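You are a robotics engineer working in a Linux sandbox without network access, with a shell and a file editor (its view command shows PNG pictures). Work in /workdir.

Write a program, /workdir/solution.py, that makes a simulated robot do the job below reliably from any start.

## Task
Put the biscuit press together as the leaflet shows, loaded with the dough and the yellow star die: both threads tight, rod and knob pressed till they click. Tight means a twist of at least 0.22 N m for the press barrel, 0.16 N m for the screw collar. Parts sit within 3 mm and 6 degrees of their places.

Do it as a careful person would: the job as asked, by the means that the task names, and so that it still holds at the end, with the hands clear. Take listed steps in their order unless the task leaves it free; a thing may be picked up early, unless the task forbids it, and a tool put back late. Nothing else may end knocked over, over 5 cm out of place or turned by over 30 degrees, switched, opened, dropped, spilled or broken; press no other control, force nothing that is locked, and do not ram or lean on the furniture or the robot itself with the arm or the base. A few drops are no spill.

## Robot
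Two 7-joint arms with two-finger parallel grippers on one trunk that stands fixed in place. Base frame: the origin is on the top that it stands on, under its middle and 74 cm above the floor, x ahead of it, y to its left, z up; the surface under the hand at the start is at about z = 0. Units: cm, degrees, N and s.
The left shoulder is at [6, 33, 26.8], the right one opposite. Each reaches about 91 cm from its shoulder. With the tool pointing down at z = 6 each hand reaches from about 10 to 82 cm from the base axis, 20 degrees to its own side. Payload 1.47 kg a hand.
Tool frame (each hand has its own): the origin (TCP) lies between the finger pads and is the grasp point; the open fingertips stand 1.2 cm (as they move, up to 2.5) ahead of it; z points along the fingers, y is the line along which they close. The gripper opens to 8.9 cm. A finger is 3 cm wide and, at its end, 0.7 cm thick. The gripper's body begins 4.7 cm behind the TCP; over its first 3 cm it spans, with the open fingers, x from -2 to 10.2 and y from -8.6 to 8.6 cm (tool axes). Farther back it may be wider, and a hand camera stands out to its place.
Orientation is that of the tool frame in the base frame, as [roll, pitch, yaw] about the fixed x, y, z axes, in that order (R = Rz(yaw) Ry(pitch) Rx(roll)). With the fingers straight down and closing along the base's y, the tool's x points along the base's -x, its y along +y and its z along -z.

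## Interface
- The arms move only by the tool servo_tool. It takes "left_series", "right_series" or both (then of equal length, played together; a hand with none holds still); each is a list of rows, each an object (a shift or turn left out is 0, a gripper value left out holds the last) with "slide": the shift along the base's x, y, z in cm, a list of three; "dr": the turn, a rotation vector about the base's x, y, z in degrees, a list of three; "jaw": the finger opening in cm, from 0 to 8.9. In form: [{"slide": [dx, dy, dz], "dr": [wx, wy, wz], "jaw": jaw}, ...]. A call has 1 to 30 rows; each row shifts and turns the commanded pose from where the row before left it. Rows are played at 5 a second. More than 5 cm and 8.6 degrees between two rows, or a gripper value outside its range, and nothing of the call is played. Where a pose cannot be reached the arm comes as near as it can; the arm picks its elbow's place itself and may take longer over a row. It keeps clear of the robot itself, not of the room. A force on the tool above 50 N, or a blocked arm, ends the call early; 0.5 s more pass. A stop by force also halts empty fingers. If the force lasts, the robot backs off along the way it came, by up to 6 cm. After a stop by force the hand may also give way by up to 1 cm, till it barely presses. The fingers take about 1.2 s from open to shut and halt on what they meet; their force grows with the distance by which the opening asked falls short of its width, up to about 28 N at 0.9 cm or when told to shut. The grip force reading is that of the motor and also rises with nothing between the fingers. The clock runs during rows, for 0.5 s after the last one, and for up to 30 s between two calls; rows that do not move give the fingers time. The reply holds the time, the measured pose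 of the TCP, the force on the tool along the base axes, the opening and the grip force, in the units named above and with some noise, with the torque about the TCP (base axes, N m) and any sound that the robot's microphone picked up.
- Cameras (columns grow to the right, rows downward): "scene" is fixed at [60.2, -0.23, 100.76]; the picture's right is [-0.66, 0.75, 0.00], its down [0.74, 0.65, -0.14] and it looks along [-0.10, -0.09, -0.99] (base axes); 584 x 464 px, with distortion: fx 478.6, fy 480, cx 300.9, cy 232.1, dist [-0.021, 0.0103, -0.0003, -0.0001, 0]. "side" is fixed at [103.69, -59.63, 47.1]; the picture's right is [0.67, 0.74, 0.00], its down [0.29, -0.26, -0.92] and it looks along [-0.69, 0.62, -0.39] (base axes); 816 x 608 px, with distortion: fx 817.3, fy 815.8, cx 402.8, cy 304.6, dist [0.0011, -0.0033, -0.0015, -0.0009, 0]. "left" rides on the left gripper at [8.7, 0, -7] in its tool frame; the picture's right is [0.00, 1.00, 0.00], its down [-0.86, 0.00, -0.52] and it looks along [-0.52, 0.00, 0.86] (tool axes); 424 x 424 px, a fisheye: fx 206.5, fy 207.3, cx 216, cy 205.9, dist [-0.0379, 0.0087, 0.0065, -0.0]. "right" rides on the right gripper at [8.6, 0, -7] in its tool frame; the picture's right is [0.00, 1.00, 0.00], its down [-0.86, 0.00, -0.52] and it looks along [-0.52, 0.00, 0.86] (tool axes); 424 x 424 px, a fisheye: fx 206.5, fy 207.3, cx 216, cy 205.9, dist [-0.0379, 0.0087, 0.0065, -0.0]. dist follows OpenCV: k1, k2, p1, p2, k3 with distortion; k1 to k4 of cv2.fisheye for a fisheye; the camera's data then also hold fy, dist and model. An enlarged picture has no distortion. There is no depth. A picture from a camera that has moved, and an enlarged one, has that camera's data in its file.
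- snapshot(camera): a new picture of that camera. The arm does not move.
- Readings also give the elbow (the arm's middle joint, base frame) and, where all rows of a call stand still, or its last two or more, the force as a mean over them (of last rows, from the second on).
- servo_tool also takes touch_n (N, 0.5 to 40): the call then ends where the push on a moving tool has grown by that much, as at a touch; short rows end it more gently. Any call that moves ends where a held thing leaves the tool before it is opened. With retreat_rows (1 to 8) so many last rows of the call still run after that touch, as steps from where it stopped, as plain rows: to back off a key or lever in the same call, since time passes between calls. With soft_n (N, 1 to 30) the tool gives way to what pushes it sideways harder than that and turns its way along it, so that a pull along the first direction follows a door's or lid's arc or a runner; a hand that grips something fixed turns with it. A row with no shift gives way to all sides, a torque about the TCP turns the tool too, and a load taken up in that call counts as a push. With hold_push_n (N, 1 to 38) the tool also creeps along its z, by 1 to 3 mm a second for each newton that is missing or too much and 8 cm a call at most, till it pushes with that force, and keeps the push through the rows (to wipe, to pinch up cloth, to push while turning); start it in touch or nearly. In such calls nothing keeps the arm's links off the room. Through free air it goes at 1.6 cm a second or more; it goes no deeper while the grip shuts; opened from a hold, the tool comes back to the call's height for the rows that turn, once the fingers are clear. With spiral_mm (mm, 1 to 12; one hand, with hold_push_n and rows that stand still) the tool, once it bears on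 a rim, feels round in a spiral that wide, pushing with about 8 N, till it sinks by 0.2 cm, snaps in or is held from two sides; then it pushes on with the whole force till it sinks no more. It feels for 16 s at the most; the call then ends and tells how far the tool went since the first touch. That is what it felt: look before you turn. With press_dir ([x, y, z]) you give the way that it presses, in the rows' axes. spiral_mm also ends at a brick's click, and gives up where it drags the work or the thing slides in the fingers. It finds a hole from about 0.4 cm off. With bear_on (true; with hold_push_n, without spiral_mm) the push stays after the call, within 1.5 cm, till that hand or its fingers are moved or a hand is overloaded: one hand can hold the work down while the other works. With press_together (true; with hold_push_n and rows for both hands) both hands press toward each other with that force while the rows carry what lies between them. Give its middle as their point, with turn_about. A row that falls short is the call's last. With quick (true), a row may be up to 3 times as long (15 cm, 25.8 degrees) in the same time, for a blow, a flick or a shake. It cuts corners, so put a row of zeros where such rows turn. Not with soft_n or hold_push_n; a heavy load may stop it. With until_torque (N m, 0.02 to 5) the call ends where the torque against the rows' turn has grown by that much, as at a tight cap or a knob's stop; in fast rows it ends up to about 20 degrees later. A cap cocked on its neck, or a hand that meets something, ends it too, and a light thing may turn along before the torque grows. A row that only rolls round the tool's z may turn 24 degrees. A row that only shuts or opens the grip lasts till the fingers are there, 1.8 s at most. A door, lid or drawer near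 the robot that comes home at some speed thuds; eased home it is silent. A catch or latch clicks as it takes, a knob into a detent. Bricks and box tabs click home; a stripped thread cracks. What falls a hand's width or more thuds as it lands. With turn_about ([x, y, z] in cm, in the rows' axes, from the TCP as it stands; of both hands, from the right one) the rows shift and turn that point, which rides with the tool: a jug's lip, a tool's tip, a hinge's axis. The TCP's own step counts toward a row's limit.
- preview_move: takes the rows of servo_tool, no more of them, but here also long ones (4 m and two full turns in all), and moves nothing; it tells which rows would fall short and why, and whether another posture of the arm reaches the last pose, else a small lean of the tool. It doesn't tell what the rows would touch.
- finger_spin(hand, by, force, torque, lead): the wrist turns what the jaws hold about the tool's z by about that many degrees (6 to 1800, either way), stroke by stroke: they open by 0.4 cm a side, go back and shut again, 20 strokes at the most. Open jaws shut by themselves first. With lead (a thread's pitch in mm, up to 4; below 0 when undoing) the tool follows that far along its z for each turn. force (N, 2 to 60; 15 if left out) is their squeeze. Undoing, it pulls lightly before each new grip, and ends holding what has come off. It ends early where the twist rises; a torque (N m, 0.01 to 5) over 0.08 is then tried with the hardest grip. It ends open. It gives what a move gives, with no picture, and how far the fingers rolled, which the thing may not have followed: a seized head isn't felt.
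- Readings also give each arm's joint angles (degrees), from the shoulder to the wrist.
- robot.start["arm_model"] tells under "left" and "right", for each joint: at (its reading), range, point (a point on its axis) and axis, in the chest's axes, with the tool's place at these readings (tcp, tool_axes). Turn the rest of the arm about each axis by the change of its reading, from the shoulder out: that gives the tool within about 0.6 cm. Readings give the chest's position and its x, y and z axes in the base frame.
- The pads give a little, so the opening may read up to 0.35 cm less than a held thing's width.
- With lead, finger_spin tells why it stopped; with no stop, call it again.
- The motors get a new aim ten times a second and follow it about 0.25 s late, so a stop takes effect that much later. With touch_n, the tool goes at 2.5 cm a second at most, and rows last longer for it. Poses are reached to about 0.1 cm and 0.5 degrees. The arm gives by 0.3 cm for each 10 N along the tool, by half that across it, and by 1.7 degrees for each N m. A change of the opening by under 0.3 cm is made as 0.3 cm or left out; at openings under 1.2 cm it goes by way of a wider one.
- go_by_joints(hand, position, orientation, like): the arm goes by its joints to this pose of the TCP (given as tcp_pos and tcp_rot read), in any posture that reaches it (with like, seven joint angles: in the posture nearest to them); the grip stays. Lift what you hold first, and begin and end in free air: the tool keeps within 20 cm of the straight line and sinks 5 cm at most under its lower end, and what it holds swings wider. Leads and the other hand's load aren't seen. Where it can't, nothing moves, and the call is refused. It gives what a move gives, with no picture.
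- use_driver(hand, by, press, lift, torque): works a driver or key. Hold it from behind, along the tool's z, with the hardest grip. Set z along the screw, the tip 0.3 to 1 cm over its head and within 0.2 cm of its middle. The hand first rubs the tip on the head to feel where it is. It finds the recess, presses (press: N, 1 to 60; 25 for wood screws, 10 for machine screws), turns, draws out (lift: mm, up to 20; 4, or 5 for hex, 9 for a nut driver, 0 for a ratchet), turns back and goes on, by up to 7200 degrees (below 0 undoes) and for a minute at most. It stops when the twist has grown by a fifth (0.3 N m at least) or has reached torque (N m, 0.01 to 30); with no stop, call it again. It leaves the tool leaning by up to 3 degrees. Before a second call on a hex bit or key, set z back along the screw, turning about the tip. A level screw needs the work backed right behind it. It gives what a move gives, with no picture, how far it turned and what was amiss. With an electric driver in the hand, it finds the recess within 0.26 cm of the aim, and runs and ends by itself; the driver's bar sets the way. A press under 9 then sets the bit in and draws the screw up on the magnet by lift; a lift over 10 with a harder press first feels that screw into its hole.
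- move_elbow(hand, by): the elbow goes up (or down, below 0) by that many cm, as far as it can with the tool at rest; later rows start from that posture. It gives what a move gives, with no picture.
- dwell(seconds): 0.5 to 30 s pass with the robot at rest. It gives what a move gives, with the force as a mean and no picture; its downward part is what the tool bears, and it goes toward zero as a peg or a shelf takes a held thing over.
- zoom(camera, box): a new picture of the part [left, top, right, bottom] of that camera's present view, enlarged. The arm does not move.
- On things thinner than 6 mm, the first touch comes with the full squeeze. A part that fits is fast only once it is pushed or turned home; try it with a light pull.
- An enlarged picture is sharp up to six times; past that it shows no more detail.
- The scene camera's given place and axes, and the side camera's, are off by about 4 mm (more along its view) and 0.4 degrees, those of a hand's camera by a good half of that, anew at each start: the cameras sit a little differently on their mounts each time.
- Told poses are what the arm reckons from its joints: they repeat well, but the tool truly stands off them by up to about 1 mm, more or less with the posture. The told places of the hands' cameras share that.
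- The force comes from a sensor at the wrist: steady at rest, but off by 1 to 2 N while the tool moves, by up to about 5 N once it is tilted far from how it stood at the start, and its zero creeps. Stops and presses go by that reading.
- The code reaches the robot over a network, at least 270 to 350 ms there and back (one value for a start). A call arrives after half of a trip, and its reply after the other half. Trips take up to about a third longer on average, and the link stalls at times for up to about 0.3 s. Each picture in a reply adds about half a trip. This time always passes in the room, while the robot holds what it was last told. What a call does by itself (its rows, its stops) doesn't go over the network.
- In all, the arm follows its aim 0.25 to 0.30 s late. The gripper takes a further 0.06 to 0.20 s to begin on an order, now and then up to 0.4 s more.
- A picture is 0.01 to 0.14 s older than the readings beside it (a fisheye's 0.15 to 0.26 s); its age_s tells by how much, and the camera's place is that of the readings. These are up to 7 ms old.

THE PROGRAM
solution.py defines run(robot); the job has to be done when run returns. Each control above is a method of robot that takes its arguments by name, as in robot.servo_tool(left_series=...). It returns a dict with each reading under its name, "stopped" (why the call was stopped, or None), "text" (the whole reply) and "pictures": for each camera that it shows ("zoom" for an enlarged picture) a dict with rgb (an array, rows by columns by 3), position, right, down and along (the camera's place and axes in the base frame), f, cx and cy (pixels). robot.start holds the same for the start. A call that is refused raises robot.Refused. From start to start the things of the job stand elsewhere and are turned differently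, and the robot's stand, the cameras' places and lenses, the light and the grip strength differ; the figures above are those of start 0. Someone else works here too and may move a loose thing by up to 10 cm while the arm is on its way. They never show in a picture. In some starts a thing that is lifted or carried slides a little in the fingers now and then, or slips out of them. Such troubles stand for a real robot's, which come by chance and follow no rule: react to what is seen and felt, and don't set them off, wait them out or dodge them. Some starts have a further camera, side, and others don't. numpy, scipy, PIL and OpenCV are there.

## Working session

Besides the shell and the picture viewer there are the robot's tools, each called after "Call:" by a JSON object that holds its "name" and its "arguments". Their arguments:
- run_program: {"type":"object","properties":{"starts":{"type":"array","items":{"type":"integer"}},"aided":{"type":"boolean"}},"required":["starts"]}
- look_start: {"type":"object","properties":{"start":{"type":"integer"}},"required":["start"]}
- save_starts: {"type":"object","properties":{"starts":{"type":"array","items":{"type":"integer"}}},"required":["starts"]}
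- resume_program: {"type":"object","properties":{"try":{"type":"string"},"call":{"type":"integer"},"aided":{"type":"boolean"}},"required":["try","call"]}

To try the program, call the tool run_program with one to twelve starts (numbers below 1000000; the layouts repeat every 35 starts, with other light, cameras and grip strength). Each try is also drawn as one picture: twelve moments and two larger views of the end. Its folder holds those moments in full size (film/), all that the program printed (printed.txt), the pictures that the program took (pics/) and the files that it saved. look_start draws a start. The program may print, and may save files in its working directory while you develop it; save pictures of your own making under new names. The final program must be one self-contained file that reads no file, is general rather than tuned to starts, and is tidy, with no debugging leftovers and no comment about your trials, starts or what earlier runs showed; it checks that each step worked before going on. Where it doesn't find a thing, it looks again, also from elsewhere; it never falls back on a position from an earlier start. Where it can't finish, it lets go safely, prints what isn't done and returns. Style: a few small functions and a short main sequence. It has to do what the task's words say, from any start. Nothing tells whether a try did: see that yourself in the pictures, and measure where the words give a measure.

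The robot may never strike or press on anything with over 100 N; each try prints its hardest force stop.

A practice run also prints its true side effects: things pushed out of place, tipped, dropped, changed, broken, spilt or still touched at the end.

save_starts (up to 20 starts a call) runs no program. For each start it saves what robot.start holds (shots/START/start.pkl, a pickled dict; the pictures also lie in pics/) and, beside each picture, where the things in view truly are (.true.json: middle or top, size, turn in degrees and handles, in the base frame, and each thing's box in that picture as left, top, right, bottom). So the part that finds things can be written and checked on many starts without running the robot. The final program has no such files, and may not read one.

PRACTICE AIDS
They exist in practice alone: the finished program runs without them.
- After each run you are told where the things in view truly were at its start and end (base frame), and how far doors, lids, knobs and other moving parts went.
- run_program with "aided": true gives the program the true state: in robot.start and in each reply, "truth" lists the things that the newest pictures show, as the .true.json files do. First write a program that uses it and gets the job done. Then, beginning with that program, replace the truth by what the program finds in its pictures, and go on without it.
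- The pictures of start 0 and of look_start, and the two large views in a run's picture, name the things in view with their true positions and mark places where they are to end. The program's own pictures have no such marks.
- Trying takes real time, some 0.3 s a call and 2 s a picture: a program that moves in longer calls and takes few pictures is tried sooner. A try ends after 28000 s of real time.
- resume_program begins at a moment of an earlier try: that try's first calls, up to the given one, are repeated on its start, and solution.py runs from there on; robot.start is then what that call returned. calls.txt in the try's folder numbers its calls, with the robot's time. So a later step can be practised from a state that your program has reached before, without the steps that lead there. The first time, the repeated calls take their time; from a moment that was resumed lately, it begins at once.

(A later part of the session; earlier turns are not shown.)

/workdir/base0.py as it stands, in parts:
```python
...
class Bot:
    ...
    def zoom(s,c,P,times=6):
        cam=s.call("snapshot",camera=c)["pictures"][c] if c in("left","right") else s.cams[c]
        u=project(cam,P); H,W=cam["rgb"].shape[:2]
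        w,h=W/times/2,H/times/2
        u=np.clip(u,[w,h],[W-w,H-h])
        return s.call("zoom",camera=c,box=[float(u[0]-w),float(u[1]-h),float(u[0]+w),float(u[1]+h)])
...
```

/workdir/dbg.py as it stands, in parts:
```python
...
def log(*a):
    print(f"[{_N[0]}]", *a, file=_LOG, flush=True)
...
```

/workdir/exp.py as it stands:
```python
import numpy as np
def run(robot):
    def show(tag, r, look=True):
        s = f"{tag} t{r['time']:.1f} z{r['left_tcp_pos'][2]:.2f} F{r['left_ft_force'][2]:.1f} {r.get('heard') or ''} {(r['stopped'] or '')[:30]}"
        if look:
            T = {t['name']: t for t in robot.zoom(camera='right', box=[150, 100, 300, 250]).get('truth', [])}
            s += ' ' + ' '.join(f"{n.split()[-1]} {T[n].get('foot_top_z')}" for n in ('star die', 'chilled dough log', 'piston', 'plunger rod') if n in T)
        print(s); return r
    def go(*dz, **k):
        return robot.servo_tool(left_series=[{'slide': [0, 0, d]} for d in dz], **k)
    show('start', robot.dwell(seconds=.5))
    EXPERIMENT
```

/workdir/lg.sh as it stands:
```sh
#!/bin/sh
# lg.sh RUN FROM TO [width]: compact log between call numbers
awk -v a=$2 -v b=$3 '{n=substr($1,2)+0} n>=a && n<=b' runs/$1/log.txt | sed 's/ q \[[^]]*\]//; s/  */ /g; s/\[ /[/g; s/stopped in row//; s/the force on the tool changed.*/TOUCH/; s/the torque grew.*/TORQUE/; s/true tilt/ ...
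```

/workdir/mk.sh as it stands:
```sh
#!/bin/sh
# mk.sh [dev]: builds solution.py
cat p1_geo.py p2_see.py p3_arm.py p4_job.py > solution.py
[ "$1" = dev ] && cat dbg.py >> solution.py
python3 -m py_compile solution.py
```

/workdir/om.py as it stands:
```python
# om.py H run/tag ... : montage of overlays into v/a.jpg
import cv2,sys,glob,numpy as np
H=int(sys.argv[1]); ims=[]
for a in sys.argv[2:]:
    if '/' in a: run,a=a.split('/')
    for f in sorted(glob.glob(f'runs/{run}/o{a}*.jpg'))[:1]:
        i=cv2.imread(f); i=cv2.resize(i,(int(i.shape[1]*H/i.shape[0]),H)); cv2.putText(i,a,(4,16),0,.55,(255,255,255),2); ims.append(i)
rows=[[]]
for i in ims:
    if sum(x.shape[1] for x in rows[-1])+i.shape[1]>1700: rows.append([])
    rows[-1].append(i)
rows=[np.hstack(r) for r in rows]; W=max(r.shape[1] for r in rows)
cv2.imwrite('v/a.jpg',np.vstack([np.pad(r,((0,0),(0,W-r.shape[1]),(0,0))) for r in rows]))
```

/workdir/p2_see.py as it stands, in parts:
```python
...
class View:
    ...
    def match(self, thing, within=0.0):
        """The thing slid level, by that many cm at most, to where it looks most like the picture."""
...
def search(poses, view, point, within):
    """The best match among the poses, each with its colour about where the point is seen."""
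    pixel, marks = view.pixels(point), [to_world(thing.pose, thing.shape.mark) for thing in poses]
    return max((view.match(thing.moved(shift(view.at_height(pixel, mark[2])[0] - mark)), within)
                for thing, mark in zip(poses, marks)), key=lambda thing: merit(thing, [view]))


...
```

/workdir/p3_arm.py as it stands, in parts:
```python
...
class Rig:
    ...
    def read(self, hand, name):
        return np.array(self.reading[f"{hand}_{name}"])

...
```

View /workdir/runs/062_start405/film.png

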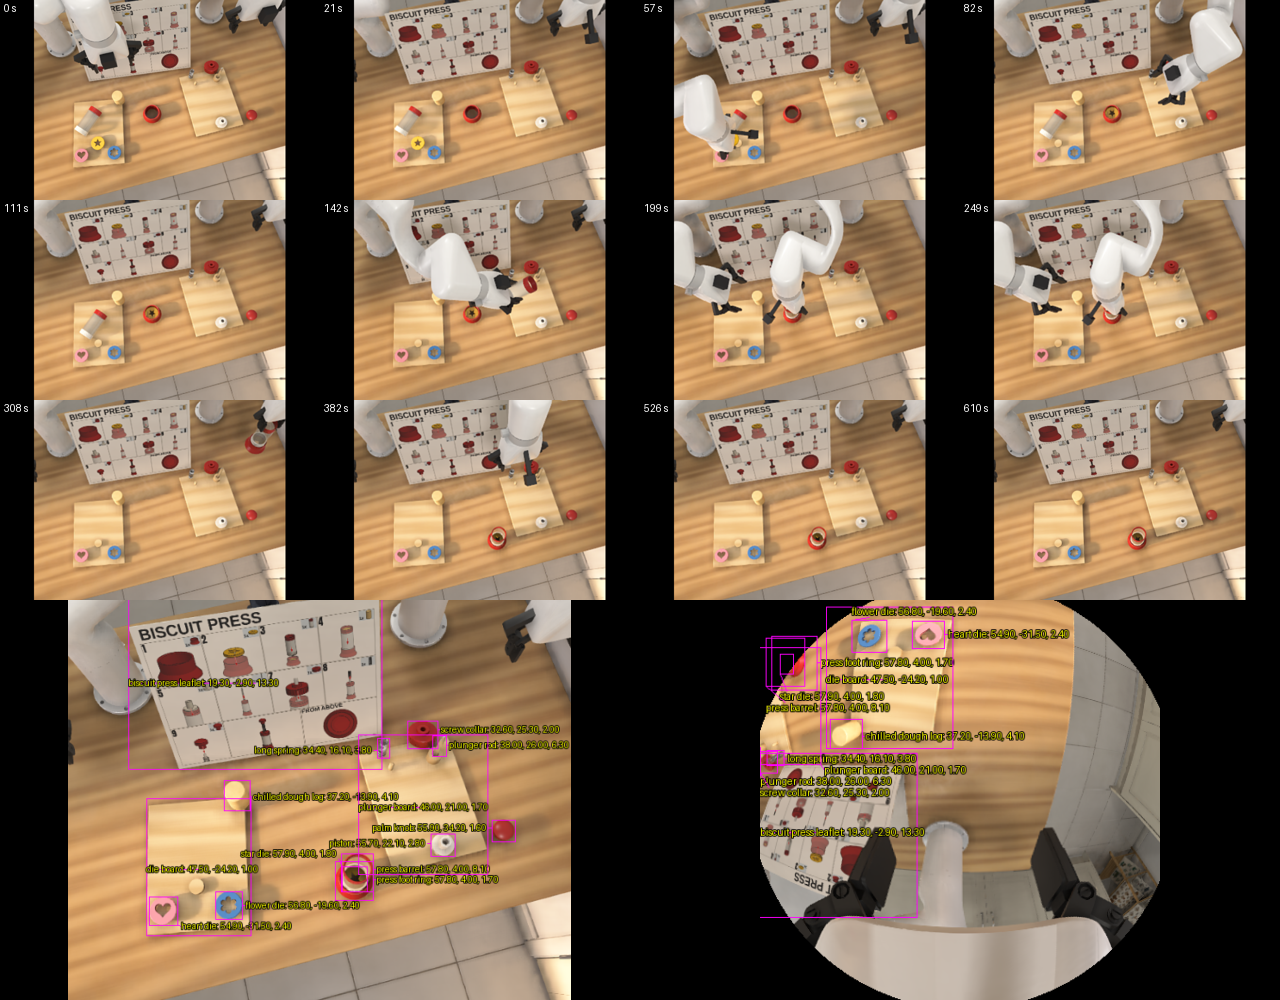

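```bash
cd /workdir && sh lg.sh 062_start478 262 288 190; sh lg.sh 062_start458 243 290 130 | grep -v "joints\|jaw\|> "; python3 om.py 330 062_start458/254 264 $(grep -o "[0-9]*_left" runs/062_start458/log.txt | sort -u | sed -n '3p;6p;9p;14p' | sed 's/_left//'); grep -h "SETBACK.*dough" runs/0[3-6]*/log.txt | sed 's/^[^ ]* //' | sort | uniq -c
```

```text
[262] rec dough sc 0.86 foot [30.63 -27.05 2.02] tilt 89.7 err [-0.04 -0.11 0.04] tt 90 ['262_right']
[263] t546 R joints [29.47 -24.71 10.17] F [-0.5 -0.1 0.6] Mz 0.03 op 6.68 0.0 
[264] rec dough sc 0.85 foot [30.62 -27.06 2. ] tilt 89.7 err [-0.05 -0.13 0.02] tt 90 ['262_right', '264_right']
[265] t549 R joints [29.47 -24.9 9.23] F [-0.7 -0.1 0.4] Mz 0.04 op 6.68 0.1 
[266] t554 R 16 rows [29.1 -26.53 3.28] F [-0.8 -0.1 0.5] Mz 0.05 op 6.68 0.1 
[267] t556 R jaw 4.5 [29.11 -26.51 3.29] F [-0.8 -0.2 0.3] Mz 0.04 op 4.48 0.0 
[268] t558 R jaw 3.5 [29.12 -26.5 3.32] F [-0.5 -0.2 1.6] Mz 0.04 op 3.64 2.8 
[270] t562 R 10 rows [29.13 -26.55 12.31] F [-0.5 -0.2 -0.9] Mz 0.03 op 3.64 3.6 
[270] > hand_over ['right', 'dough']
[271] t564 R joints [29.08 -26.57 17.89] F [-0.5 0. -0.9] Mz 0.03 op 3.64 3.0 
[272] t567 R joints [53.98 4.05 23.89] F [-0.8 -0.4 -0.7] Mz -0.11 op 3.64 3.4 
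[273] t568 L jaw 6.7 [35.04 37.98 32.01] F [0.2 0.3 0.4] Mz 0.0 op 6.64 0.1 
[274] t571 L joints [54.01 16.92 34.94] F [-0.3 0.3 0.2] Mz 0.03 op 6.64 0.1 
[275] fit dough sc 0.87 foot [53.9 3.55 21.63] tilt 44.7 err [-0.08 -0.27 -0.07] tt 45 ['275_left']
[275] fit dough sc 0.88 foot [53.91 3.43 21.57] tilt 44.5 err [-0.08 -0.4 -0.12] tt 45 ['275_left']
[276] t574 L 4 rows [53.96 12.08 30.16] F [-0.6 0.2 0.4] Mz 0.07 op 6.64 0.1 
[277] fit dough sc 0.88 foot [53.93 3.56 21.7 ] tilt 44.6 err [-0.05 -0.27 0.01] tt 45 ['275_left', '277_left']
[277] fit dough sc 0.86 foot [53.93 3.6 21.72] tilt 44.8 err [-0.05 -0.21 0.02] tt 45 ['275_left', '277_left']
[278] t576 L 1 rows [53.95 11.3 29.62] F [-0.6 0.3 0.3] Mz 0.07 op 6.64 0.0 
[279] t579 L 11 rows [53.99 8.38 26.58] F [-0.6 0.4 0.5] Mz 0.07 op 6.64 0.0 
[280] t581 L jaw 4.5 [54. 8.4 26.62] F [-0.5 0.2 0.6] Mz 0.06 op 4.52 0.0 
[281] REFUSED servo_tool the dough slipped from the fingers {}
[281] SETBACK in hand_over the dough slipped from the fingers
[281] > recover []
[283] t586 L jaw 5.4 [53.96 8.4 26.57] F [-0.5 0.4 0.4] Mz 0.07 op 5.36 0.1 HEARD thud 
[284] t588 R jaw 5.5 [53.97 4.02 23.92] F [-1.1 -0.4 0.1] Mz -0.13 op 5.48 0.0 
[285] t593 L 10 rows [53.96 15.4 33.66] F [-0.4 0.3 0.2] Mz 0.06 op 5.36 0.1 
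[285] > do_step ['dough']
[285] > survey ['press', 'dough']
[286] t596 L joints [35.02 38.04 31.96] F [0.1 0.3 0.4] Mz 0.01 op 5.36 0.1 
[287] t599 R joints [34.96 -38.05 31.95] F [-0.5 0.2 0.3] Mz 0.01 op 5.48 0.1 
[246] fit press sc 0.85 foot [46.48 -4.8 -0.07] tilt 0.2 err [-0.21 0.29 -0.07] tt 0 ['246_left']
[246] fit dough sc 0.42 foot [46.48 -4.73 1.72] tilt 1.4 err [-0.08 0.22 -0.38] tt 0 ['246_left']
[250] rec press sc 0.87 foot [46.63 -5.15 0.06] tilt 0.0 err [-0.07 -0.05 0.06] tt 0 ['250_scene']
[251] rec piston sc 0.88 foot [36.21 20.9 0.48] tilt 0.0 err [-0.19 0. -0.52] tt 0 ['251_scene']
[254] rec piston sc 0.26 foot [36.21 20.84 0.9 ] tilt 0.0 err [-0.19 -0.06 -0.1 ] tt 0 ['254_left']
[254] SETBACK in pick_up the piston is no longer where it was
[260] rec press sc 0.85 foot [46.62 -5.16 0.05] tilt 0.0 err [-0.08 -0.06 0.05] tt 0 ['260_scene']
[261] rec piston sc 0.88 foot [36.22 20.89 0.51] tilt 0.0 err [-0.18 -0.01 -0.49] tt 0 ['261_scene']
[264] rec piston sc 0.26 foot [36.29 20.94 0.89] tilt 0.0 err [-0.11 0.04 -0.11] tt 0 ['264_left']
[264] SETBACK in pick_up the piston is no longer where it was
[270] rec press sc 0.85 foot [46.63 -5.15 0.07] tilt 0.0 err [-0.07 -0.05 0.07] tt 0 ['270_scene']
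[273] rec piston sc 0.25 foot [36.26 20.75 0.92] tilt 0.0 err [-0.14 -0.15 -0.08] tt 0 ['273_left']
[276] rec piston sc 0.27 foot [36.21 20.7 0.89] tilt 0.0 err [-0.19 -0.2 -0.11] tt 0 ['276_left']
[279] rec piston sc 0.28 foot [36.29 20.88 0.94] tilt 0.0 err [-0.11 -0.02 -0.06] tt 0 ['279_left']
[282] rec piston sc 0.29 foot [36.28 20.92 0.91] tilt 0.0 err [-0.12 0.02 -0.09] tt 0 ['282_left']
[286] rec piston sc 0.83 foot [36.29 21.25 0.56] tilt 0.0 err [-0.11 0.35 -0.44] tt 0 ['286_right']
[290] rec piston sc 0.26 foot [36.31 20.94 0.93] tilt 0.0 err [-0.09 0.04 -0.07] tt 0 ['290_left']
[290] SETBACK in pick_up the piston is no longer where it was
      3 SETBACK in hand_over the dough slipped from the fingers
      2 SETBACK in line_up the dough slipped from the fingers
      1 SETBACK in pick_up the dough is no longer where it was
      1 SETBACK in pick_up the dough slipped from the fingers
      8 SETBACK in survey the dough was not found
```

View /workdir/runs/062_start478/film.png

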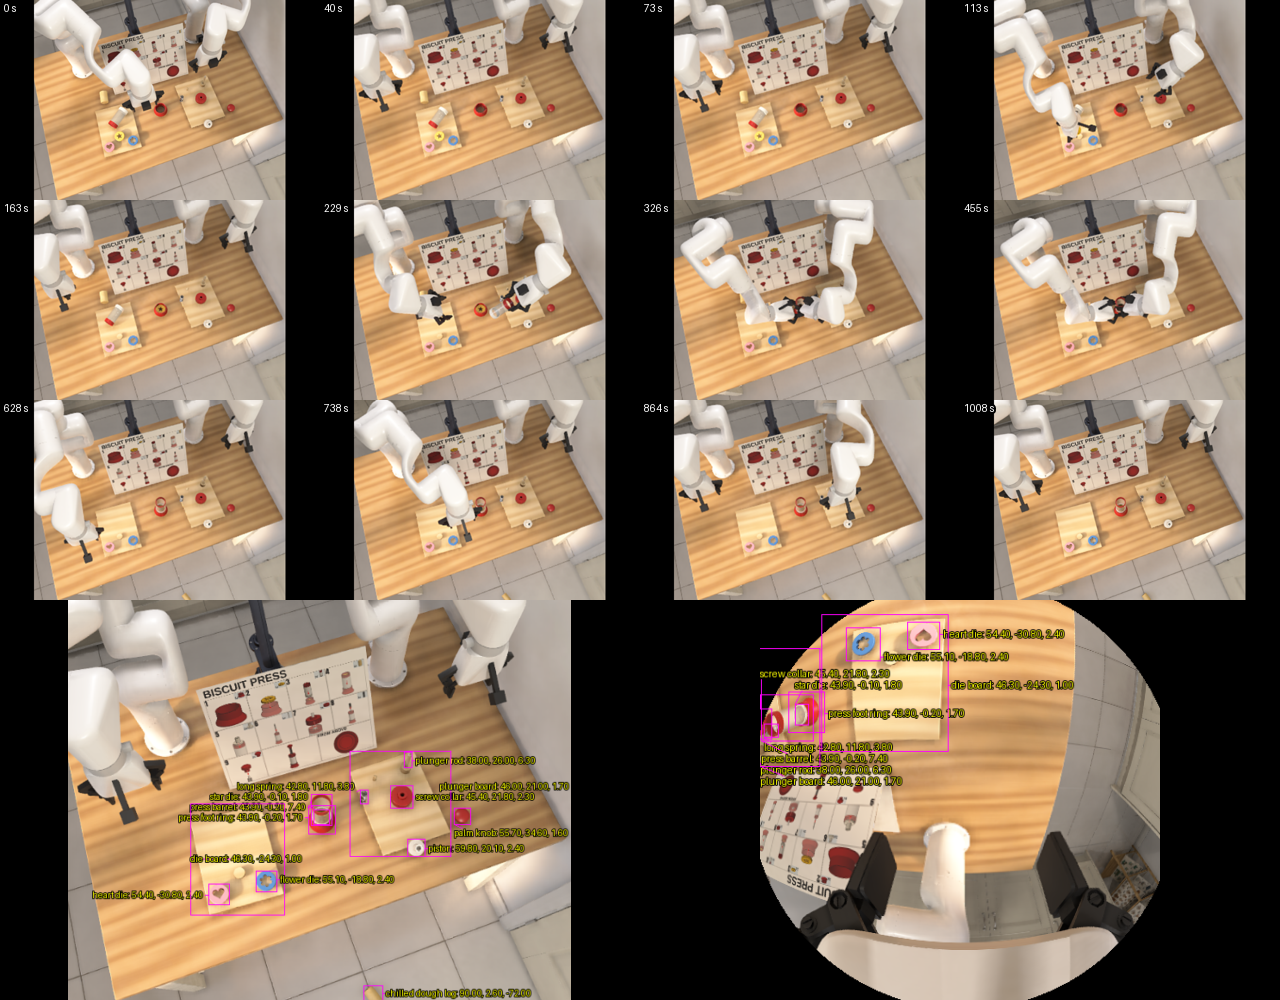

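```bash
cd /workdir && for f in $(grep -l "hand_over the dough slipped" runs/0[3-6]*/log.txt | grep -v 478); do echo $f; grep -B5 -A3 "SETBACK in hand_over the dough" $f | sed 's/ q \[[^]]*\]//; s/  */ /g' | cut -c1-140; done; echo; for f in $(grep -l "> hand_over.*dough" runs/0[4-6]*/log.txt); do echo $f | cut -c6-18; grep -A22 "> hand_over.*dough" $f | grep -A2 "jaw 4.5" | sed 's/ q \[[^]]*\]//; s/  */ /g; s/^[^ ]* [^ ]* //' | cut -c1-100 | tr '\n' '|'; echo; done; sed -n '279,284p' runs/062_start478/calls.txt | cut -c1-300
```

```text
runs/049_start23/log.txt
[250] fit dough sc 0.86 foot [47.62 -2.62 22.11] tilt 44.4 ['248_left', '250_left']
[251] t537 L 1 rows [48.05 5.05 29.99] F [-0.6 -1.1 0.4] Mz 0.05 op 6.66 0.0 
[252] t540 L 11 rows [48.07 2.2 27.15] F [-0.3 -0.9 0.4] Mz 0.04 op 6.66 0.1 
[253] t542 L jaw 4.5 [48.09 2.22 27.15] F [-0.4 -1.2 0.5] Mz 0.06 op 4.51 0.0 
[254] REFUSED servo_tool the dough slipped from the fingers {}
[254] SETBACK in hand_over the dough slipped from the fingers
[254] > recover []
[256] t548 L jaw 5.5 [48.06 2.24 27.21] F [-0.3 -1. 0.6] Mz 0.04 op 5.5 0.1 
[257] t550 R jaw 5.5 [48.03 -2.1 23.96] F [-0.6 0.3 0.4] Mz -0.08 op 5.47 0.1 
runs/051_start58/log.txt
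[241] fit dough sc 0.89 foot [48.22 -2.68 21.65] tilt 43.2 err [ 0.1 -0.65 -0.19] true tilt 45 ['239_left', '241_left']
[242] t510 L 1 rows [48.09 5.2 29.77] F [-0.2 -0.4 -0.1] Mz 0.01 op 6.64 0.0 
[243] t513 L 11 rows [48.08 2.16 26.63] F [ 0.1 -0.7 0. ] Mz -0.01 op 6.64 0.0 
[244] t515 L jaw 4.5 [48.1 2.16 26.65] F [-0.1 -0.7 -0.2] Mz 0.01 op 4.52 0.1 
[245] REFUSED servo_tool the dough slipped from the fingers {}
[245] SETBACK in hand_over the dough slipped from the fingers
[245] > recover []
[247] t521 L jaw 5.4 [48.1 2.16 26.6 ] F [ 0.2 -0.4 0.2] Mz -0.02 op 5.44 0.0 
[248] t523 R jaw 5.5 [48.06 -2.04 23.84] F [-0.7 0.4 0.7] Mz -0.1 op 5.47 0.0 

049_start23/l
L jaw 4.5 [48.09 2.22 27.15] F [-0.4 -1.2 0.5] Mz 0.06 op 4.51 0.0 |servo_tool the dough slipped from the fingers {}|in hand_over the dough slipped from the fingers|--|R jaw 4.5 [48.01 -2.63 26.8 ] F [-0.4 0. 0.2] Mz -0.05 op 4.48 0.1 |R jaw 3.5 [48. -2.63 26.79] F [-1.1 -0.3 0.3] Mz -0.04 op 3.55 1.7 |L jaw 5.9 [48.02 2.07 23.8 ] F [-0.6 -1.6 0.3] Mz 0.07 op 5.92 0.2 |
051_start58/l
L jaw 4.5 [48.1 2.16 26.65] F [-0.1 -0.7 -0.2] Mz 0.01 op 4.52 0.1 |servo_tool the dough slipped from the fingers {}|in hand_over the dough slipped from the fingers|--|R jaw 4.5 [48. -2.39 26.5 ] F [-0.6 0.3 0.9] Mz -0.08 op 4.48 0.2 |R jaw 3.5 [47.97 -2.39 26.5 ] F [-1.8 -0.3 0.9] Mz -0.06 op 3.53 1.1 |L jaw 5.9 [48.04 1.98 23.63] F [ 0.1 -0.8 0.1] Mz -0.02 op 5.89 0.1 |
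053_start179/
L jaw 4.5 [54.02 8.55 26.78] F [-0.3 0.8 -1.2] Mz 0.03 op 4.48 0.1 |L jaw 3.5 [54.02 8.55 26.78] F [-0.7 0.8 -1.1] Mz 0.03 op 3.57 2.1 |R jaw 6.0 [53.99 3.85 23.83] F [-1. -0.2 -2.3] Mz -0.11 op 5.95 0.0 |
053_start185/
L jaw 4.5 [54.09 -3.62 26.64] F [ 0.8 -2.7 0.3] Mz -0.06 op 4.49 0.1 |L jaw 3.5 [54.07 -3.62 26.64] F [ 0.2 -2.5 0.5] Mz -0.08 op 3.56 2.8 |R jaw 5.9 [54. -7.92 23.79] F [-1.6 -1.1 -0.4] Mz -0.15 op 5.92 0.0 |
053_start198/
L jaw 4.5 [54.09 7.97 26.77] F [-1.6 1.4 -0.6] Mz 0.15 op 4.49 0.0 |L jaw 3.5 [54.12 7.99 26.77] F [ 0.3 1.5 -0.6] Mz 0.16 op 3.55 2.3 |R jaw 5.9 [53.99 4.04 23.86] F [0.2 0. 0. ] Mz 0.03 op 5.92 0.1 |
054_start212/
L jaw 4.5 [53.99 8.19 26.69] F [-0.1 0.1 0.4] Mz 0.02 op 4.45 0.1 |L jaw 3.5 [53.97 8.17 26.77] F [ 0. -0.1 0.5] Mz 0.03 op 3.56 2.7 |R jaw 6.0 [53.98 3.91 23.77] F [ 0.2 0.4 -1. ] Mz 0.02 op 6.04 0.1 |
054_start219/
L jaw 4.5 [ 41.88 -15.75 26.76] F [-0.3 0.9 -0.2] Mz 0.03 op 4.48 0.2 |L jaw 3.5 [ 41.94 -15.74 26.74] F [ 1.9 1. -0.2] Mz 0.05 op 3.56 2.5 |R jaw 6.0 [ 41.99 -20.05 23.88] F [-0.3 0.2 -0.2] Mz -0.03 op 5.96 0.1 |
055_start247/
L jaw 4.5 [54.1 8.19 26.5 ] F [-0.4 -0.1 1. ] Mz 0.0 op 4.49 0.1 |L jaw 3.5 [54.03 8.19 26.51] F [-1.8 0.1 1.3] Mz -0.02 op 3.56 1.9 |R jaw 5.9 [54.02 3.93 23.78] F [-0.4 0.7 -0.9] Mz 0.01 op 5.91 0.0 |
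055_start254/
L jaw 4.5 [ 41.96 -15.61 26.61] F [ 0.3 -0.4 0.1] Mz -0.03 op 4.48 0.1 |L jaw 3.5 [ 41.98 -15.6 26.6 ] F [ 1.2 -0.2 0.2] Mz 0.01 op 3.55 2.1 |R jaw 5.9 [ 41.98 -19.97 24. ] F [-1.2 -0.5 0.1] Mz -0.12 op 5.92 0.1 |
062_start254/
L jaw 4.5 [ 41.98 -15.81 26.73] F [ 0. -0.2 0. ] Mz -0.01 op 4.48 0.1 |L jaw 3.5 [ 41.98 -15.81 26.72] F [ 0. -0.2 0. ] Mz -0.01 op 3.55 2.0 |R jaw 5.9 [ 41.97 -20.14 23.81] F [-1. -0.6 -0.2] Mz -0.11 op 5.92 0.0 |
062_start429/
L jaw 4.5 [ 41.92 -15.45 26.55] F [-0.7 0.9 0. ] Mz 0.07 op 4.47 0.1 |L jaw 3.5 [ 41.95 -15.43 26.55] F [ 0.6 1.1 -0.1] Mz 0.1 op 3.6 2.3 |R jaw 6.0 [ 41.97 -20. 23.67] F [ 0.6 -1. 0.3] Mz 0.1 op 5.97 0.1 |
062_start478/
L jaw 4.5 [54. 8.4 26.62] F [-0.5 0.2 0.6] Mz 0.06 op 4.52 0.0 |servo_tool the dough slipped from the fingers {}|in hand_over the dough slipped from the fingers|
279 578.7 s servo_tool
280 581.0 s servo_tool
281 582.5 s servo_tool
282 584.4 s dwell
283 586.5 s servo_tool
284 588.5 s servo_tool
```

View /workdir/v/a.jpg

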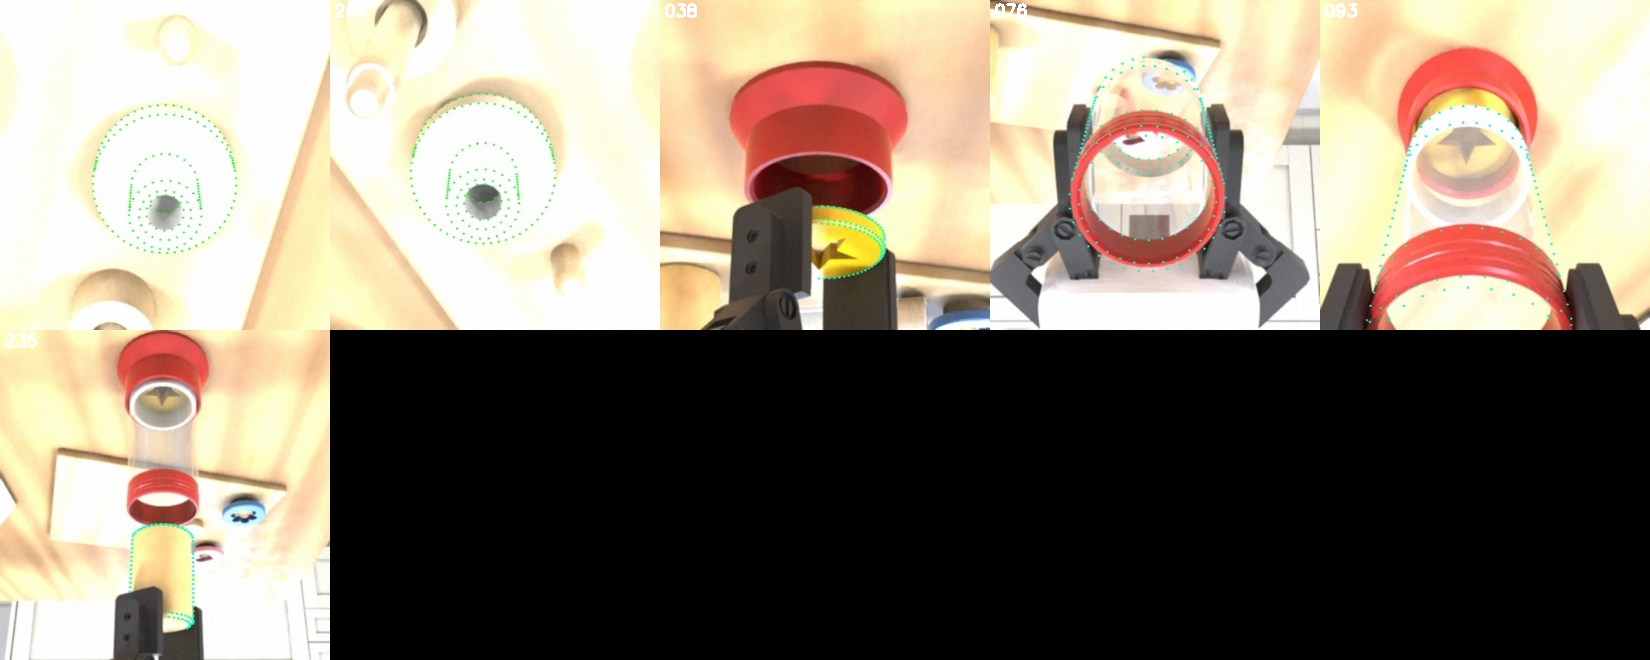

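```bash
cd /workdir && cat > /tmp/c.py <<'E'
import glob,re
n={}
for f in sorted(glob.glob('runs/0[2-6]*/log.txt')):
    L=open(f).read().split('\n')
    for i,l in enumerate(L):
        m=re.search(r"> hand_over \['\w+', '(\w+)",l)
        if m: n[m[1]]=n.get(m[1],0)+1
        m=re.search(r'SETBACK in (\w+) the (\w+) slipped',l)
        if m:
            prev=[re.sub(r' \[.*','',x.split('] ',1)[1]) for x in L[max(i-12,0):i] if re.match(r'\[\d+\] t\d',x)][-3:]
            print(f[5:-8],m[1],m[2],prev)
print(n)
E
python3 - < /tmp/c.py
```

```text
022_start36 hand_over barrel ['t94 R jaw 0.0', 't97 R 10 rows', 't98 R joints']
022_start36 pick_up dough ['t489 R 12 rows', 't491 R jaw 4.5', 't493 R jaw 3.5']
022_start39 line_up rod ['t629 R jaw 8.9', 't632 R joints', 't633 L joints']
027_start10 pick_up dough ['t462 R 12 rows', 't464 R jaw 4.5', 't467 R jaw 3.5']
027_start36 line_up dough ['t501 L jaw 8.9', 't503 L joints', 't505 R joints']
030_start13 line_up die ['t45 L jaw 8.9', 't47 L joints', 't48 R joints']
030_start14 line_up die ['t44 R 10 rows', 't46 L jaw 8.9', 't48 L joints']
033_start109 line_up die ['t44 L jaw 8.9', 't47 L joints', 't48 R joints']
033_start109 line_up die ['t127 L joints', 't129 R joints', 't131 R joints']
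033_start84 hand_over barrel ['t91 R 17 rows', 't93 R jaw 0.0', 't98 R 10 rows']
039_start109 line_up die ['t226 L jaw 8.9', 't228 L joints', 't229 R joints']
040_start13 line_up die ['t50 R joints', 't52 R joints', 't54 R joints']
049_start21 pick_up knob ['t1107 L joints', 't1111 L 13 rows', 't1113 L jaw 0.0']
049_start23 hand_over barrel ['t126 R jaw 0.0', 't130 R 10 rows', 't132 R joints']
049_start23 hand_over dough ['t537 L 1 rows', 't540 L 11 rows', 't542 L jaw 4.5']
051_start58 hand_over dough ['t510 L 1 rows', 't513 L 11 rows', 't515 L jaw 4.5']
053_start185 line_up dough ['t522 L jaw 8.9', 't525 L joints', 't527 R joints']
053_start198 pick_up barrel ['t126 R joints', 't130 R 17 rows', 't132 R jaw 0.0']
053_start198 line_up knob ['t1315 R jaw 8.9', 't1318 R joints', 't1320 L joints']
054_start210 pick_up piston ['t571 L joints', 't574 L 11 rows', 't576 L jaw 0.0']
054_start212 pick_up dough ['t495 R 12 rows', 't497 R jaw 4.5', 't499 R jaw 3.5']
054_start218 line_up piston ['t581 R jaw 8.9', 't584 R joints', 't586 L joints']
054_start225 survey spring ['t1191 R jaw 2.0', 't1196 R 11 rows', 't1199 L joints']
055_start247 line_up dough ['t493 R 10 rows', 't496 L jaw 8.9', 't498 L joints']
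055_start247 line_up piston ['t631 R jaw 0.0', 't636 R 10 rows', 't638 R joints']
062_start372 pick_up spring ['t1135 L joints', 't1139 L 13 rows', 't1141 L jaw 0.0']
062_start478 hand_over dough ['t576 L 1 rows', 't579 L 11 rows', 't581 L jaw 4.5']
{'barrel': 75, 'rod': 6, 'knob': 6, 'dough': 19, 'spring': 19, 'piston': 1}
30:exp 023 (resume 022_start36 call 352; sh mkexp.sh 'stmts' writes an experiment solution.py): dough = soft contacts, elastic 1cm at 7N; ONE quick row of -1.8 clicked at once and everything locks at nominal, no dent
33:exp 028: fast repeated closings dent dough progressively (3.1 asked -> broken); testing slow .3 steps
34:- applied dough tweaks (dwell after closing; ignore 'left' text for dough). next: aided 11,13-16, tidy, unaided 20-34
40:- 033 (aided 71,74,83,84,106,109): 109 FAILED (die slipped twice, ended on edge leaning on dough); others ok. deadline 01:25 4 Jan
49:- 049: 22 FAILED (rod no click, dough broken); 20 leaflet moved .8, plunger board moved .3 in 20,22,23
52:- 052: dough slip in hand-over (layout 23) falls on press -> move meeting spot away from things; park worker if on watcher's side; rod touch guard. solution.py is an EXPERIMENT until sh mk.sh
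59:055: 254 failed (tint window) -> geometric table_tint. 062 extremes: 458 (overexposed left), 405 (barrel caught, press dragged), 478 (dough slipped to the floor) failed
```

```bash
cd /workdir && cat mkexp.sh mkres.sh; cat > solution.py <<'E'
import numpy as np, cv2
def show(t, r):
    print(t, r["time"], *[(r[h+"_opening"], r[h+"_grip_force"], list(r[h+"_ft_force"])) for h in ("left", "right")], r.get("heard"), r.get("stopped"))
def run(robot):
    ims = []
    def snap():
        ims.append(np.vstack([robot.zoom(camera=c, box=[110, 130, 320, 340])["pictures"]["zoom"]["rgb"] for c in ("left", "right")]))
    show("start", robot.start)
    show("3.5", robot.servo_tool(left_series=[{"jaw": 3.5}, {}, {}, {}]))
    for _ in range(3):
        snap(); show("dwell", robot.dwell(seconds=.5))
    cv2.imwrite("m.jpg", cv2.resize(np.hstack(ims)[:, :, ::-1], (1050, 700)))
E
```

```text
#!/bin/sh
# mkexp.sh 'python statements (one line each, ; separated)'
python3 - "$1" <<'P'
import sys
open('solution.py','w').write(open('exp.py').read().replace('EXPERIMENT',sys.argv[1].replace('\n','\n    ')))
P
#!/bin/sh
# mkres.sh START 'stmts run with rig before the job' : dev build that can be resumed mid-way
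sh mk.sh dev
python3 - "$1" "$2" <<'P'
import sys,pickle
st=pickle.load(open(f'shots/{sys.argv[1]}/start.pkl','rb'))
open('solution.py','a').write(f'''
from numpy import array
_AM={st["arm_model"]!r}
_rinit=Rig.__init__
def _ri(rig,robot):
    class P:
        Refused=robot.Refused
        def __getattr__(s,k): return getattr(robot,k)
    p=P(); pics={{c:robot.snapshot(camera=c)["pictures"][c] for c in ("scene","left","right")}}
    p.start={{**robot.dwell(seconds=.5),"pictures":pics,"arm_model":_AM}}
    _rinit(rig,p)
    {sys.argv[2] or "pass"}
Rig.__init__=_ri
''')
P
```

Call:
{"name": "resume_program", "arguments": {"try": "062_start478", "call": 280}}

```text
start 478: the program ran to its end; ended at 590 s after 10 calls; force stops 0; side effects: press dough on the floor; picture: runs/063_start478/film.png
truly, at the start (base frame, cm): press foot ring middle [43.9, -0.3, 1.7], turned 116.0 degrees; star die middle [50.8, -24.6, 2.4], turned 87.0 degrees; chilled dough log middle [27.6, -26.5, 2.0], turned -98.0 degrees; piston middle [59.8, 20.1, 2.4], turned 61.0 degrees; long spring middle [42.8, 11.8, 3.8], turned 19.0 degrees; press barrel middle [41.6, -22.4, 3.5], turned -112.0 degrees; plunger rod middle [38.0, 26.0, 6.3], turned 90.0 degrees; screw collar middle [45.4, 21.8, 2.3], turned 150.0 degrees; palm knob middle [55.7, 34.6, 1.6], turned 122.0 degrees; flower die middle [55.1, -18.8, 2.4], turned 87.0 degrees; plunger board middle [46.0, 21.0, 1.7], turned 90.0 degrees; die board middle [46.3, -24.3, 1.0], turned 87.0 degrees; heart die middle [54.4, -30.8, 2.4], turned 87.0 degrees; biscuit press leaflet middle [18.7, 0.6, 13.3], turned 88.0 degrees
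truly, at the end (base frame, cm): press foot ring middle [43.9, -0.2, 1.7], turned 114.0 degrees; star die middle [43.9, -0.1, 1.8], turned 71.0 degrees; chilled dough log middle [90.0, 2.6, -72.0], turned -71.0 degrees; piston middle [59.8, 20.1, 2.4], turned 61.0 degrees; long spring middle [42.8, 11.8, 3.8], turned 19.0 degrees; press barrel middle [43.9, -0.2, 7.4], turned 20.0 degrees; plunger rod middle [38.0, 26.0, 6.3], turned 90.0 degrees; screw collar middle [45.4, 21.8, 2.3], turned 150.0 degrees; palm knob middle [55.7, 34.6, 1.6], turned 122.0 degrees; plunger board middle [46.0, 21.0, 1.7], turned 90.0 degrees; flower die middle [55.1, -18.8, 2.4], turned 87.0 degrees; die board middle [46.3, -24.3, 1.0], turned 87.0 degrees; biscuit press leaflet middle [18.7, 0.6, 13.3], turned 88.0 degrees; heart die middle [54.4, -30.8, 2.4], turned 87.0 degrees
truly, parts that move: bakery box left front ear turns from 90 (shut) to 0 (open) degrees: -0 at the start, -0 to -0 on the way, -0 at the end; bakery box front wall turns from 90 (shut) to 0 (open) degrees: 0 at the start, 0 to 0 on the way, 0 at the end
start 581.0 (4.52, 0.1, [-0.5, 0.2, 0.6]) (3.64, 3.1, [-0.9, -0.3, -0.7]) None None
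3.5 582.5 (3.2, 18.3, [-0.5, 0.4, 0.5]) (3.48, 0.1, [-1.0, -0.3, 0.1]) None stopped in row 2 (right hand): the held thing left the tool; the commanded pose is now the measured one
dwell 584.9 (3.44, 0.0, [-0.5, 0.4, 0.5]) (3.48, 0.0, [-1.0, -0.5, 0.0]) thud None
dwell 587.2 (3.44, 0.1, [-0.5, 0.4, 0.4]) (3.48, 0.1, [-1.1, -0.4, 0.0]) None None
dwell 589.5 (3.44, 0.2, [-0.5, 0.4, 0.5]) (3.48, 0.1, [-1.1, -0.4, 0.1]) None None
```

```bash
cd /workdir && cat > solution.py <<'E'
import numpy as np, cv2
def show(t, r):
    print(t, r["time"], *[(r[h+"_opening"], r[h+"_grip_force"], list(r[h+"_ft_force"])) for h in ("left", "right")], r.get("heard"), r.get("stopped"))
def run(robot):
    ims = []
    def snap():
        ims.append(np.vstack([robot.zoom(camera=c, box=[110, 130, 320, 340])["pictures"]["zoom"]["rgb"] for c in ("left", "right")]))
    snap()
    for j in (4.2, 3.9, 3.6):
        show(j, robot.servo_tool(left_series=[{"jaw": j}, {}, {}, {}])); snap()
    show("dwell", robot.dwell(seconds=.5))
    cv2.imwrite("m.jpg", cv2.resize(np.hstack(ims)[:, :, ::-1], (1200, 600)))
E
```

```text
(no output)
```

Call:
{"name": "resume_program", "arguments": {"try": "062_start478", "call": 280}}

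```text
start 478: the program ran to its end; ended at 591 s after 12 calls; force stops 0; side effects: press dough is still touched; picture: runs/064_start478/film.png
truly, at the start (base frame, cm): press foot ring middle [43.9, -0.3, 1.7], turned 116.0 degrees; star die middle [50.8, -24.6, 2.4], turned 87.0 degrees; chilled dough log middle [27.6, -26.5, 2.0], turned -98.0 degrees; piston middle [59.8, 20.1, 2.4], turned 61.0 degrees; long spring middle [42.8, 11.8, 3.8], turned 19.0 degrees; press barrel middle [41.6, -22.4, 3.5], turned -112.0 degrees; plunger rod middle [38.0, 26.0, 6.3], turned 90.0 degrees; screw collar middle [45.4, 21.8, 2.3], turned 150.0 degrees; palm knob middle [55.7, 34.6, 1.6], turned 122.0 degrees; flower die middle [55.1, -18.8, 2.4], turned 87.0 degrees; plunger board middle [46.0, 21.0, 1.7], turned 90.0 degrees; die board middle [46.3, -24.3, 1.0], turned 87.0 degrees; heart die middle [54.4, -30.8, 2.4], turned 87.0 degrees; biscuit press leaflet middle [18.7, 0.6, 13.3], turned 88.0 degrees
truly, at the end (base frame, cm): press foot ring middle [43.9, -0.2, 1.7], turned 114.0 degrees; star die middle [43.9, -0.1, 1.8], turned 71.0 degrees; chilled dough log middle [54.0, 6.0, 23.9], turned 115.0 degrees; piston middle [59.8, 20.1, 2.4], turned 61.0 degrees; long spring middle [42.8, 11.8, 3.8], turned 19.0 degrees; press barrel middle [43.9, -0.2, 7.4], turned 20.0 degrees; plunger rod middle [38.0, 26.0, 6.3], turned 90.0 degrees; screw collar middle [45.4, 21.8, 2.3], turned 150.0 degrees; palm knob middle [55.7, 34.6, 1.6], turned 122.0 degrees; plunger board middle [46.0, 21.0, 1.7], turned 90.0 degrees; flower die middle [55.1, -18.8, 2.4], turned 87.0 degrees; die board middle [46.3, -24.3, 1.0], turned 87.0 degrees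; biscuit press leaflet middle [18.7, 0.6, 13.3], turned 88.0 degrees; heart die middle [54.4, -30.8, 2.4], turned 87.0 degrees
4.2 583.6 (4.24, 0.1, [-0.5, 0.3, 0.5]) (3.64, 3.4, [-1.0, -0.3, -0.6]) None None
3.9 586.3 (3.92, 0.0, [-0.6, 0.4, 0.5]) (3.64, 3.2, [-1.0, -0.4, -0.8]) None None
3.6 588.9 (3.6, 1.8, [-1.9, 0.5, 0.8]) (3.6, 2.3, [0.4, -0.7, -1.0]) None None
dwell 591.3 (3.6, 1.2, [-2.1, 0.5, 0.7]) (3.6, 2.5, [0.8, -0.6, -1.0]) None None
```

```bash
cd /workdir && cat > solution.py <<'E'
import numpy as np, cv2
def show(t, r):
    print(t, r["time"], *[(r[h+"_opening"], r[h+"_grip_force"], r[h+"_ft_force"][2]) for h in ("left", "right")], r.get("heard"), r.get("stopped"))
def run(robot):
    for j in (4.16, 3.83, 3.5):
        show(j, robot.servo_tool(left_series=[{"jaw": j}, {}, {}, {}]))
    show("dwell", robot.dwell(seconds=1))
    show("open", robot.servo_tool(right_series=[{"jaw": 6}, {}, {}, {}]))
    show("dwell", robot.dwell(seconds=3))
E
```

```text
(no output)
```

Call:
{"name": "resume_program", "arguments": {"try": "062_start478", "call": 280}}

```text
start 478: the program ran to its end; ended at 594 s after 6 calls; force stops 0; side effects: none; picture: runs/065_start478/film.png
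truly, at the start (base frame, cm): press foot ring middle [43.9, -0.3, 1.7], turned 116.0 degrees; star die middle [50.8, -24.6, 2.4], turned 87.0 degrees; chilled dough log middle [27.6, -26.5, 2.0], turned -98.0 degrees; piston middle [59.8, 20.1, 2.4], turned 61.0 degrees; long spring middle [42.8, 11.8, 3.8], turned 19.0 degrees; press barrel middle [41.6, -22.4, 3.5], turned -112.0 degrees; plunger rod middle [38.0, 26.0, 6.3], turned 90.0 degrees; screw collar middle [45.4, 21.8, 2.3], turned 150.0 degrees; palm knob middle [55.7, 34.6, 1.6], turned 122.0 degrees; flower die middle [55.1, -18.8, 2.4], turned 87.0 degrees; plunger board middle [46.0, 21.0, 1.7], turned 90.0 degrees; die board middle [46.3, -24.3, 1.0], turned 87.0 degrees; heart die middle [54.4, -30.8, 2.4], turned 87.0 degrees; biscuit press leaflet middle [18.7, 0.6, 13.3], turned 88.0 degrees
truly, at the end (base frame, cm): press foot ring middle [43.9, -0.2, 1.7], turned 114.0 degrees; star die middle [43.9, -0.1, 1.8], turned 71.0 degrees; chilled dough log middle [57.1, 4.4, 2.0], turned 31.0 degrees; piston middle [59.8, 20.1, 2.4], turned 61.0 degrees; long spring middle [42.8, 11.8, 3.8], turned 19.0 degrees; press barrel middle [43.9, -0.2, 7.4], turned 20.0 degrees; plunger rod middle [38.0, 26.0, 6.3], turned 90.0 degrees; screw collar middle [45.4, 21.8, 2.3], turned 150.0 degrees; palm knob middle [55.7, 34.6, 1.6], turned 122.0 degrees; plunger board middle [46.0, 21.0, 1.7], turned 90.0 degrees; flower die middle [55.1, -18.8, 2.4], turned 87.0 degrees; die board middle [46.3, -24.3, 1.0], turned 87.0 degrees; biscuit press leaflet middle [18.7, 0.6, 13.3], turned 88.0 degrees; heart die middle [54.4, -30.8, 2.4], turned 87.0 degrees
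4.16 582.6 (4.12, 0.1, 0.4) (3.64, 3.1, -0.7) None None
3.83 584.3 (3.84, 0.0, 0.5) (3.64, 3.2, -0.7) None None
3.5 585.7 (3.16, 18.2, 0.5) (3.48, 0.0, 0.1) None stopped in row 4 (right hand): the held thing left the tool; the commanded pose is now the measured one
dwell 587.5 (3.52, 0.0, 0.4) (3.48, 0.1, -0.1) thud None
open 589.6 (3.52, 0.0, 0.3) (6.0, 0.0, 0.0) None None
dwell 593.4 (3.52, 0.1, 0.3) (6.0, 0.0, 0.0) None None
```

Call:
{"name": "resume_program", "arguments": {"try": "051_start58", "call": 244}}

```text
start 58: the program ran to its end; ended at 528 s after 6 calls; force stops 0; side effects: press dough on the floor; picture: runs/066_start58/film.png
truly, at the start (base frame, cm): press foot ring middle [43.9, -0.3, 1.7], turned 116.0 degrees; star die middle [50.8, -24.6, 2.4], turned 87.0 degrees; chilled dough log middle [27.6, -26.5, 2.0], turned -98.0 degrees; piston middle [59.8, 20.1, 2.4], turned 61.0 degrees; long spring middle [42.8, 11.8, 3.8], turned 19.0 degrees; press barrel middle [41.6, -22.4, 3.5], turned -112.0 degrees; plunger rod middle [38.0, 26.0, 6.3], turned 90.0 degrees; screw collar middle [45.4, 21.8, 2.3], turned 150.0 degrees; palm knob middle [55.7, 34.6, 1.6], turned 122.0 degrees; flower die middle [55.1, -18.8, 2.4], turned 87.0 degrees; die board middle [46.3, -24.3, 1.0], turned 87.0 degrees; heart die middle [54.4, -30.8, 2.4], turned 87.0 degrees; plunger board middle [46.0, 21.0, 1.7], turned 90.0 degrees; biscuit press leaflet middle [18.7, 0.6, 13.3], turned 88.0 degrees
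truly, at the end (base frame, cm): press foot ring middle [38.3, -2.0, 1.7], turned 128.0 degrees; star die middle [38.3, -1.9, 1.8], turned 129.0 degrees; chilled dough log middle [75.4, -6.0, -72.0], turned 117.0 degrees; piston middle [59.8, 20.1, 2.4], turned 61.0 degrees; long spring middle [42.8, 11.8, 3.8], turned 19.0 degrees; press barrel middle [38.3, -2.0, 7.3], turned 29.0 degrees; plunger rod middle [38.0, 26.0, 6.3], turned 90.0 degrees; screw collar middle [45.4, 21.8, 2.3], turned 150.0 degrees; palm knob middle [55.7, 34.6, 1.6], turned 122.0 degrees; flower die middle [55.1, -18.8, 2.4], turned 87.0 degrees; die board middle [46.3, -24.3, 1.0], turned 87.0 degrees; plunger board middle [46.0, 21.0, 1.7], turned 90.0 degrees; biscuit press leaflet middle [18.7, 0.6, 13.3], turned 88.0 degrees; heart die middle [54.4, -30.8, 2.4], turned 87.0 degrees
4.16 516.9 (4.12, 0.0, 0.1) (3.6, 2.8, -0.2) None None
3.83 518.5 (3.83, 0.1, 0.1) (3.6, 3.0, 0.0) None None
3.5 520.1 (4.0, 0.0, 0.1) (3.47, 0.1, 0.9) None stopped in row 4 (right hand): the held thing left the tool; the commanded pose is now the measured one
dwell 521.9 (3.44, 0.0, -0.1) (3.47, 0.1, 0.7) None None
open 524.0 (3.44, 0.2, 0.0) (5.96, 0.0, 0.8) thud None
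dwell 527.7 (3.44, 0.2, 0.1) (5.96, 0.2, 0.8) None None
```

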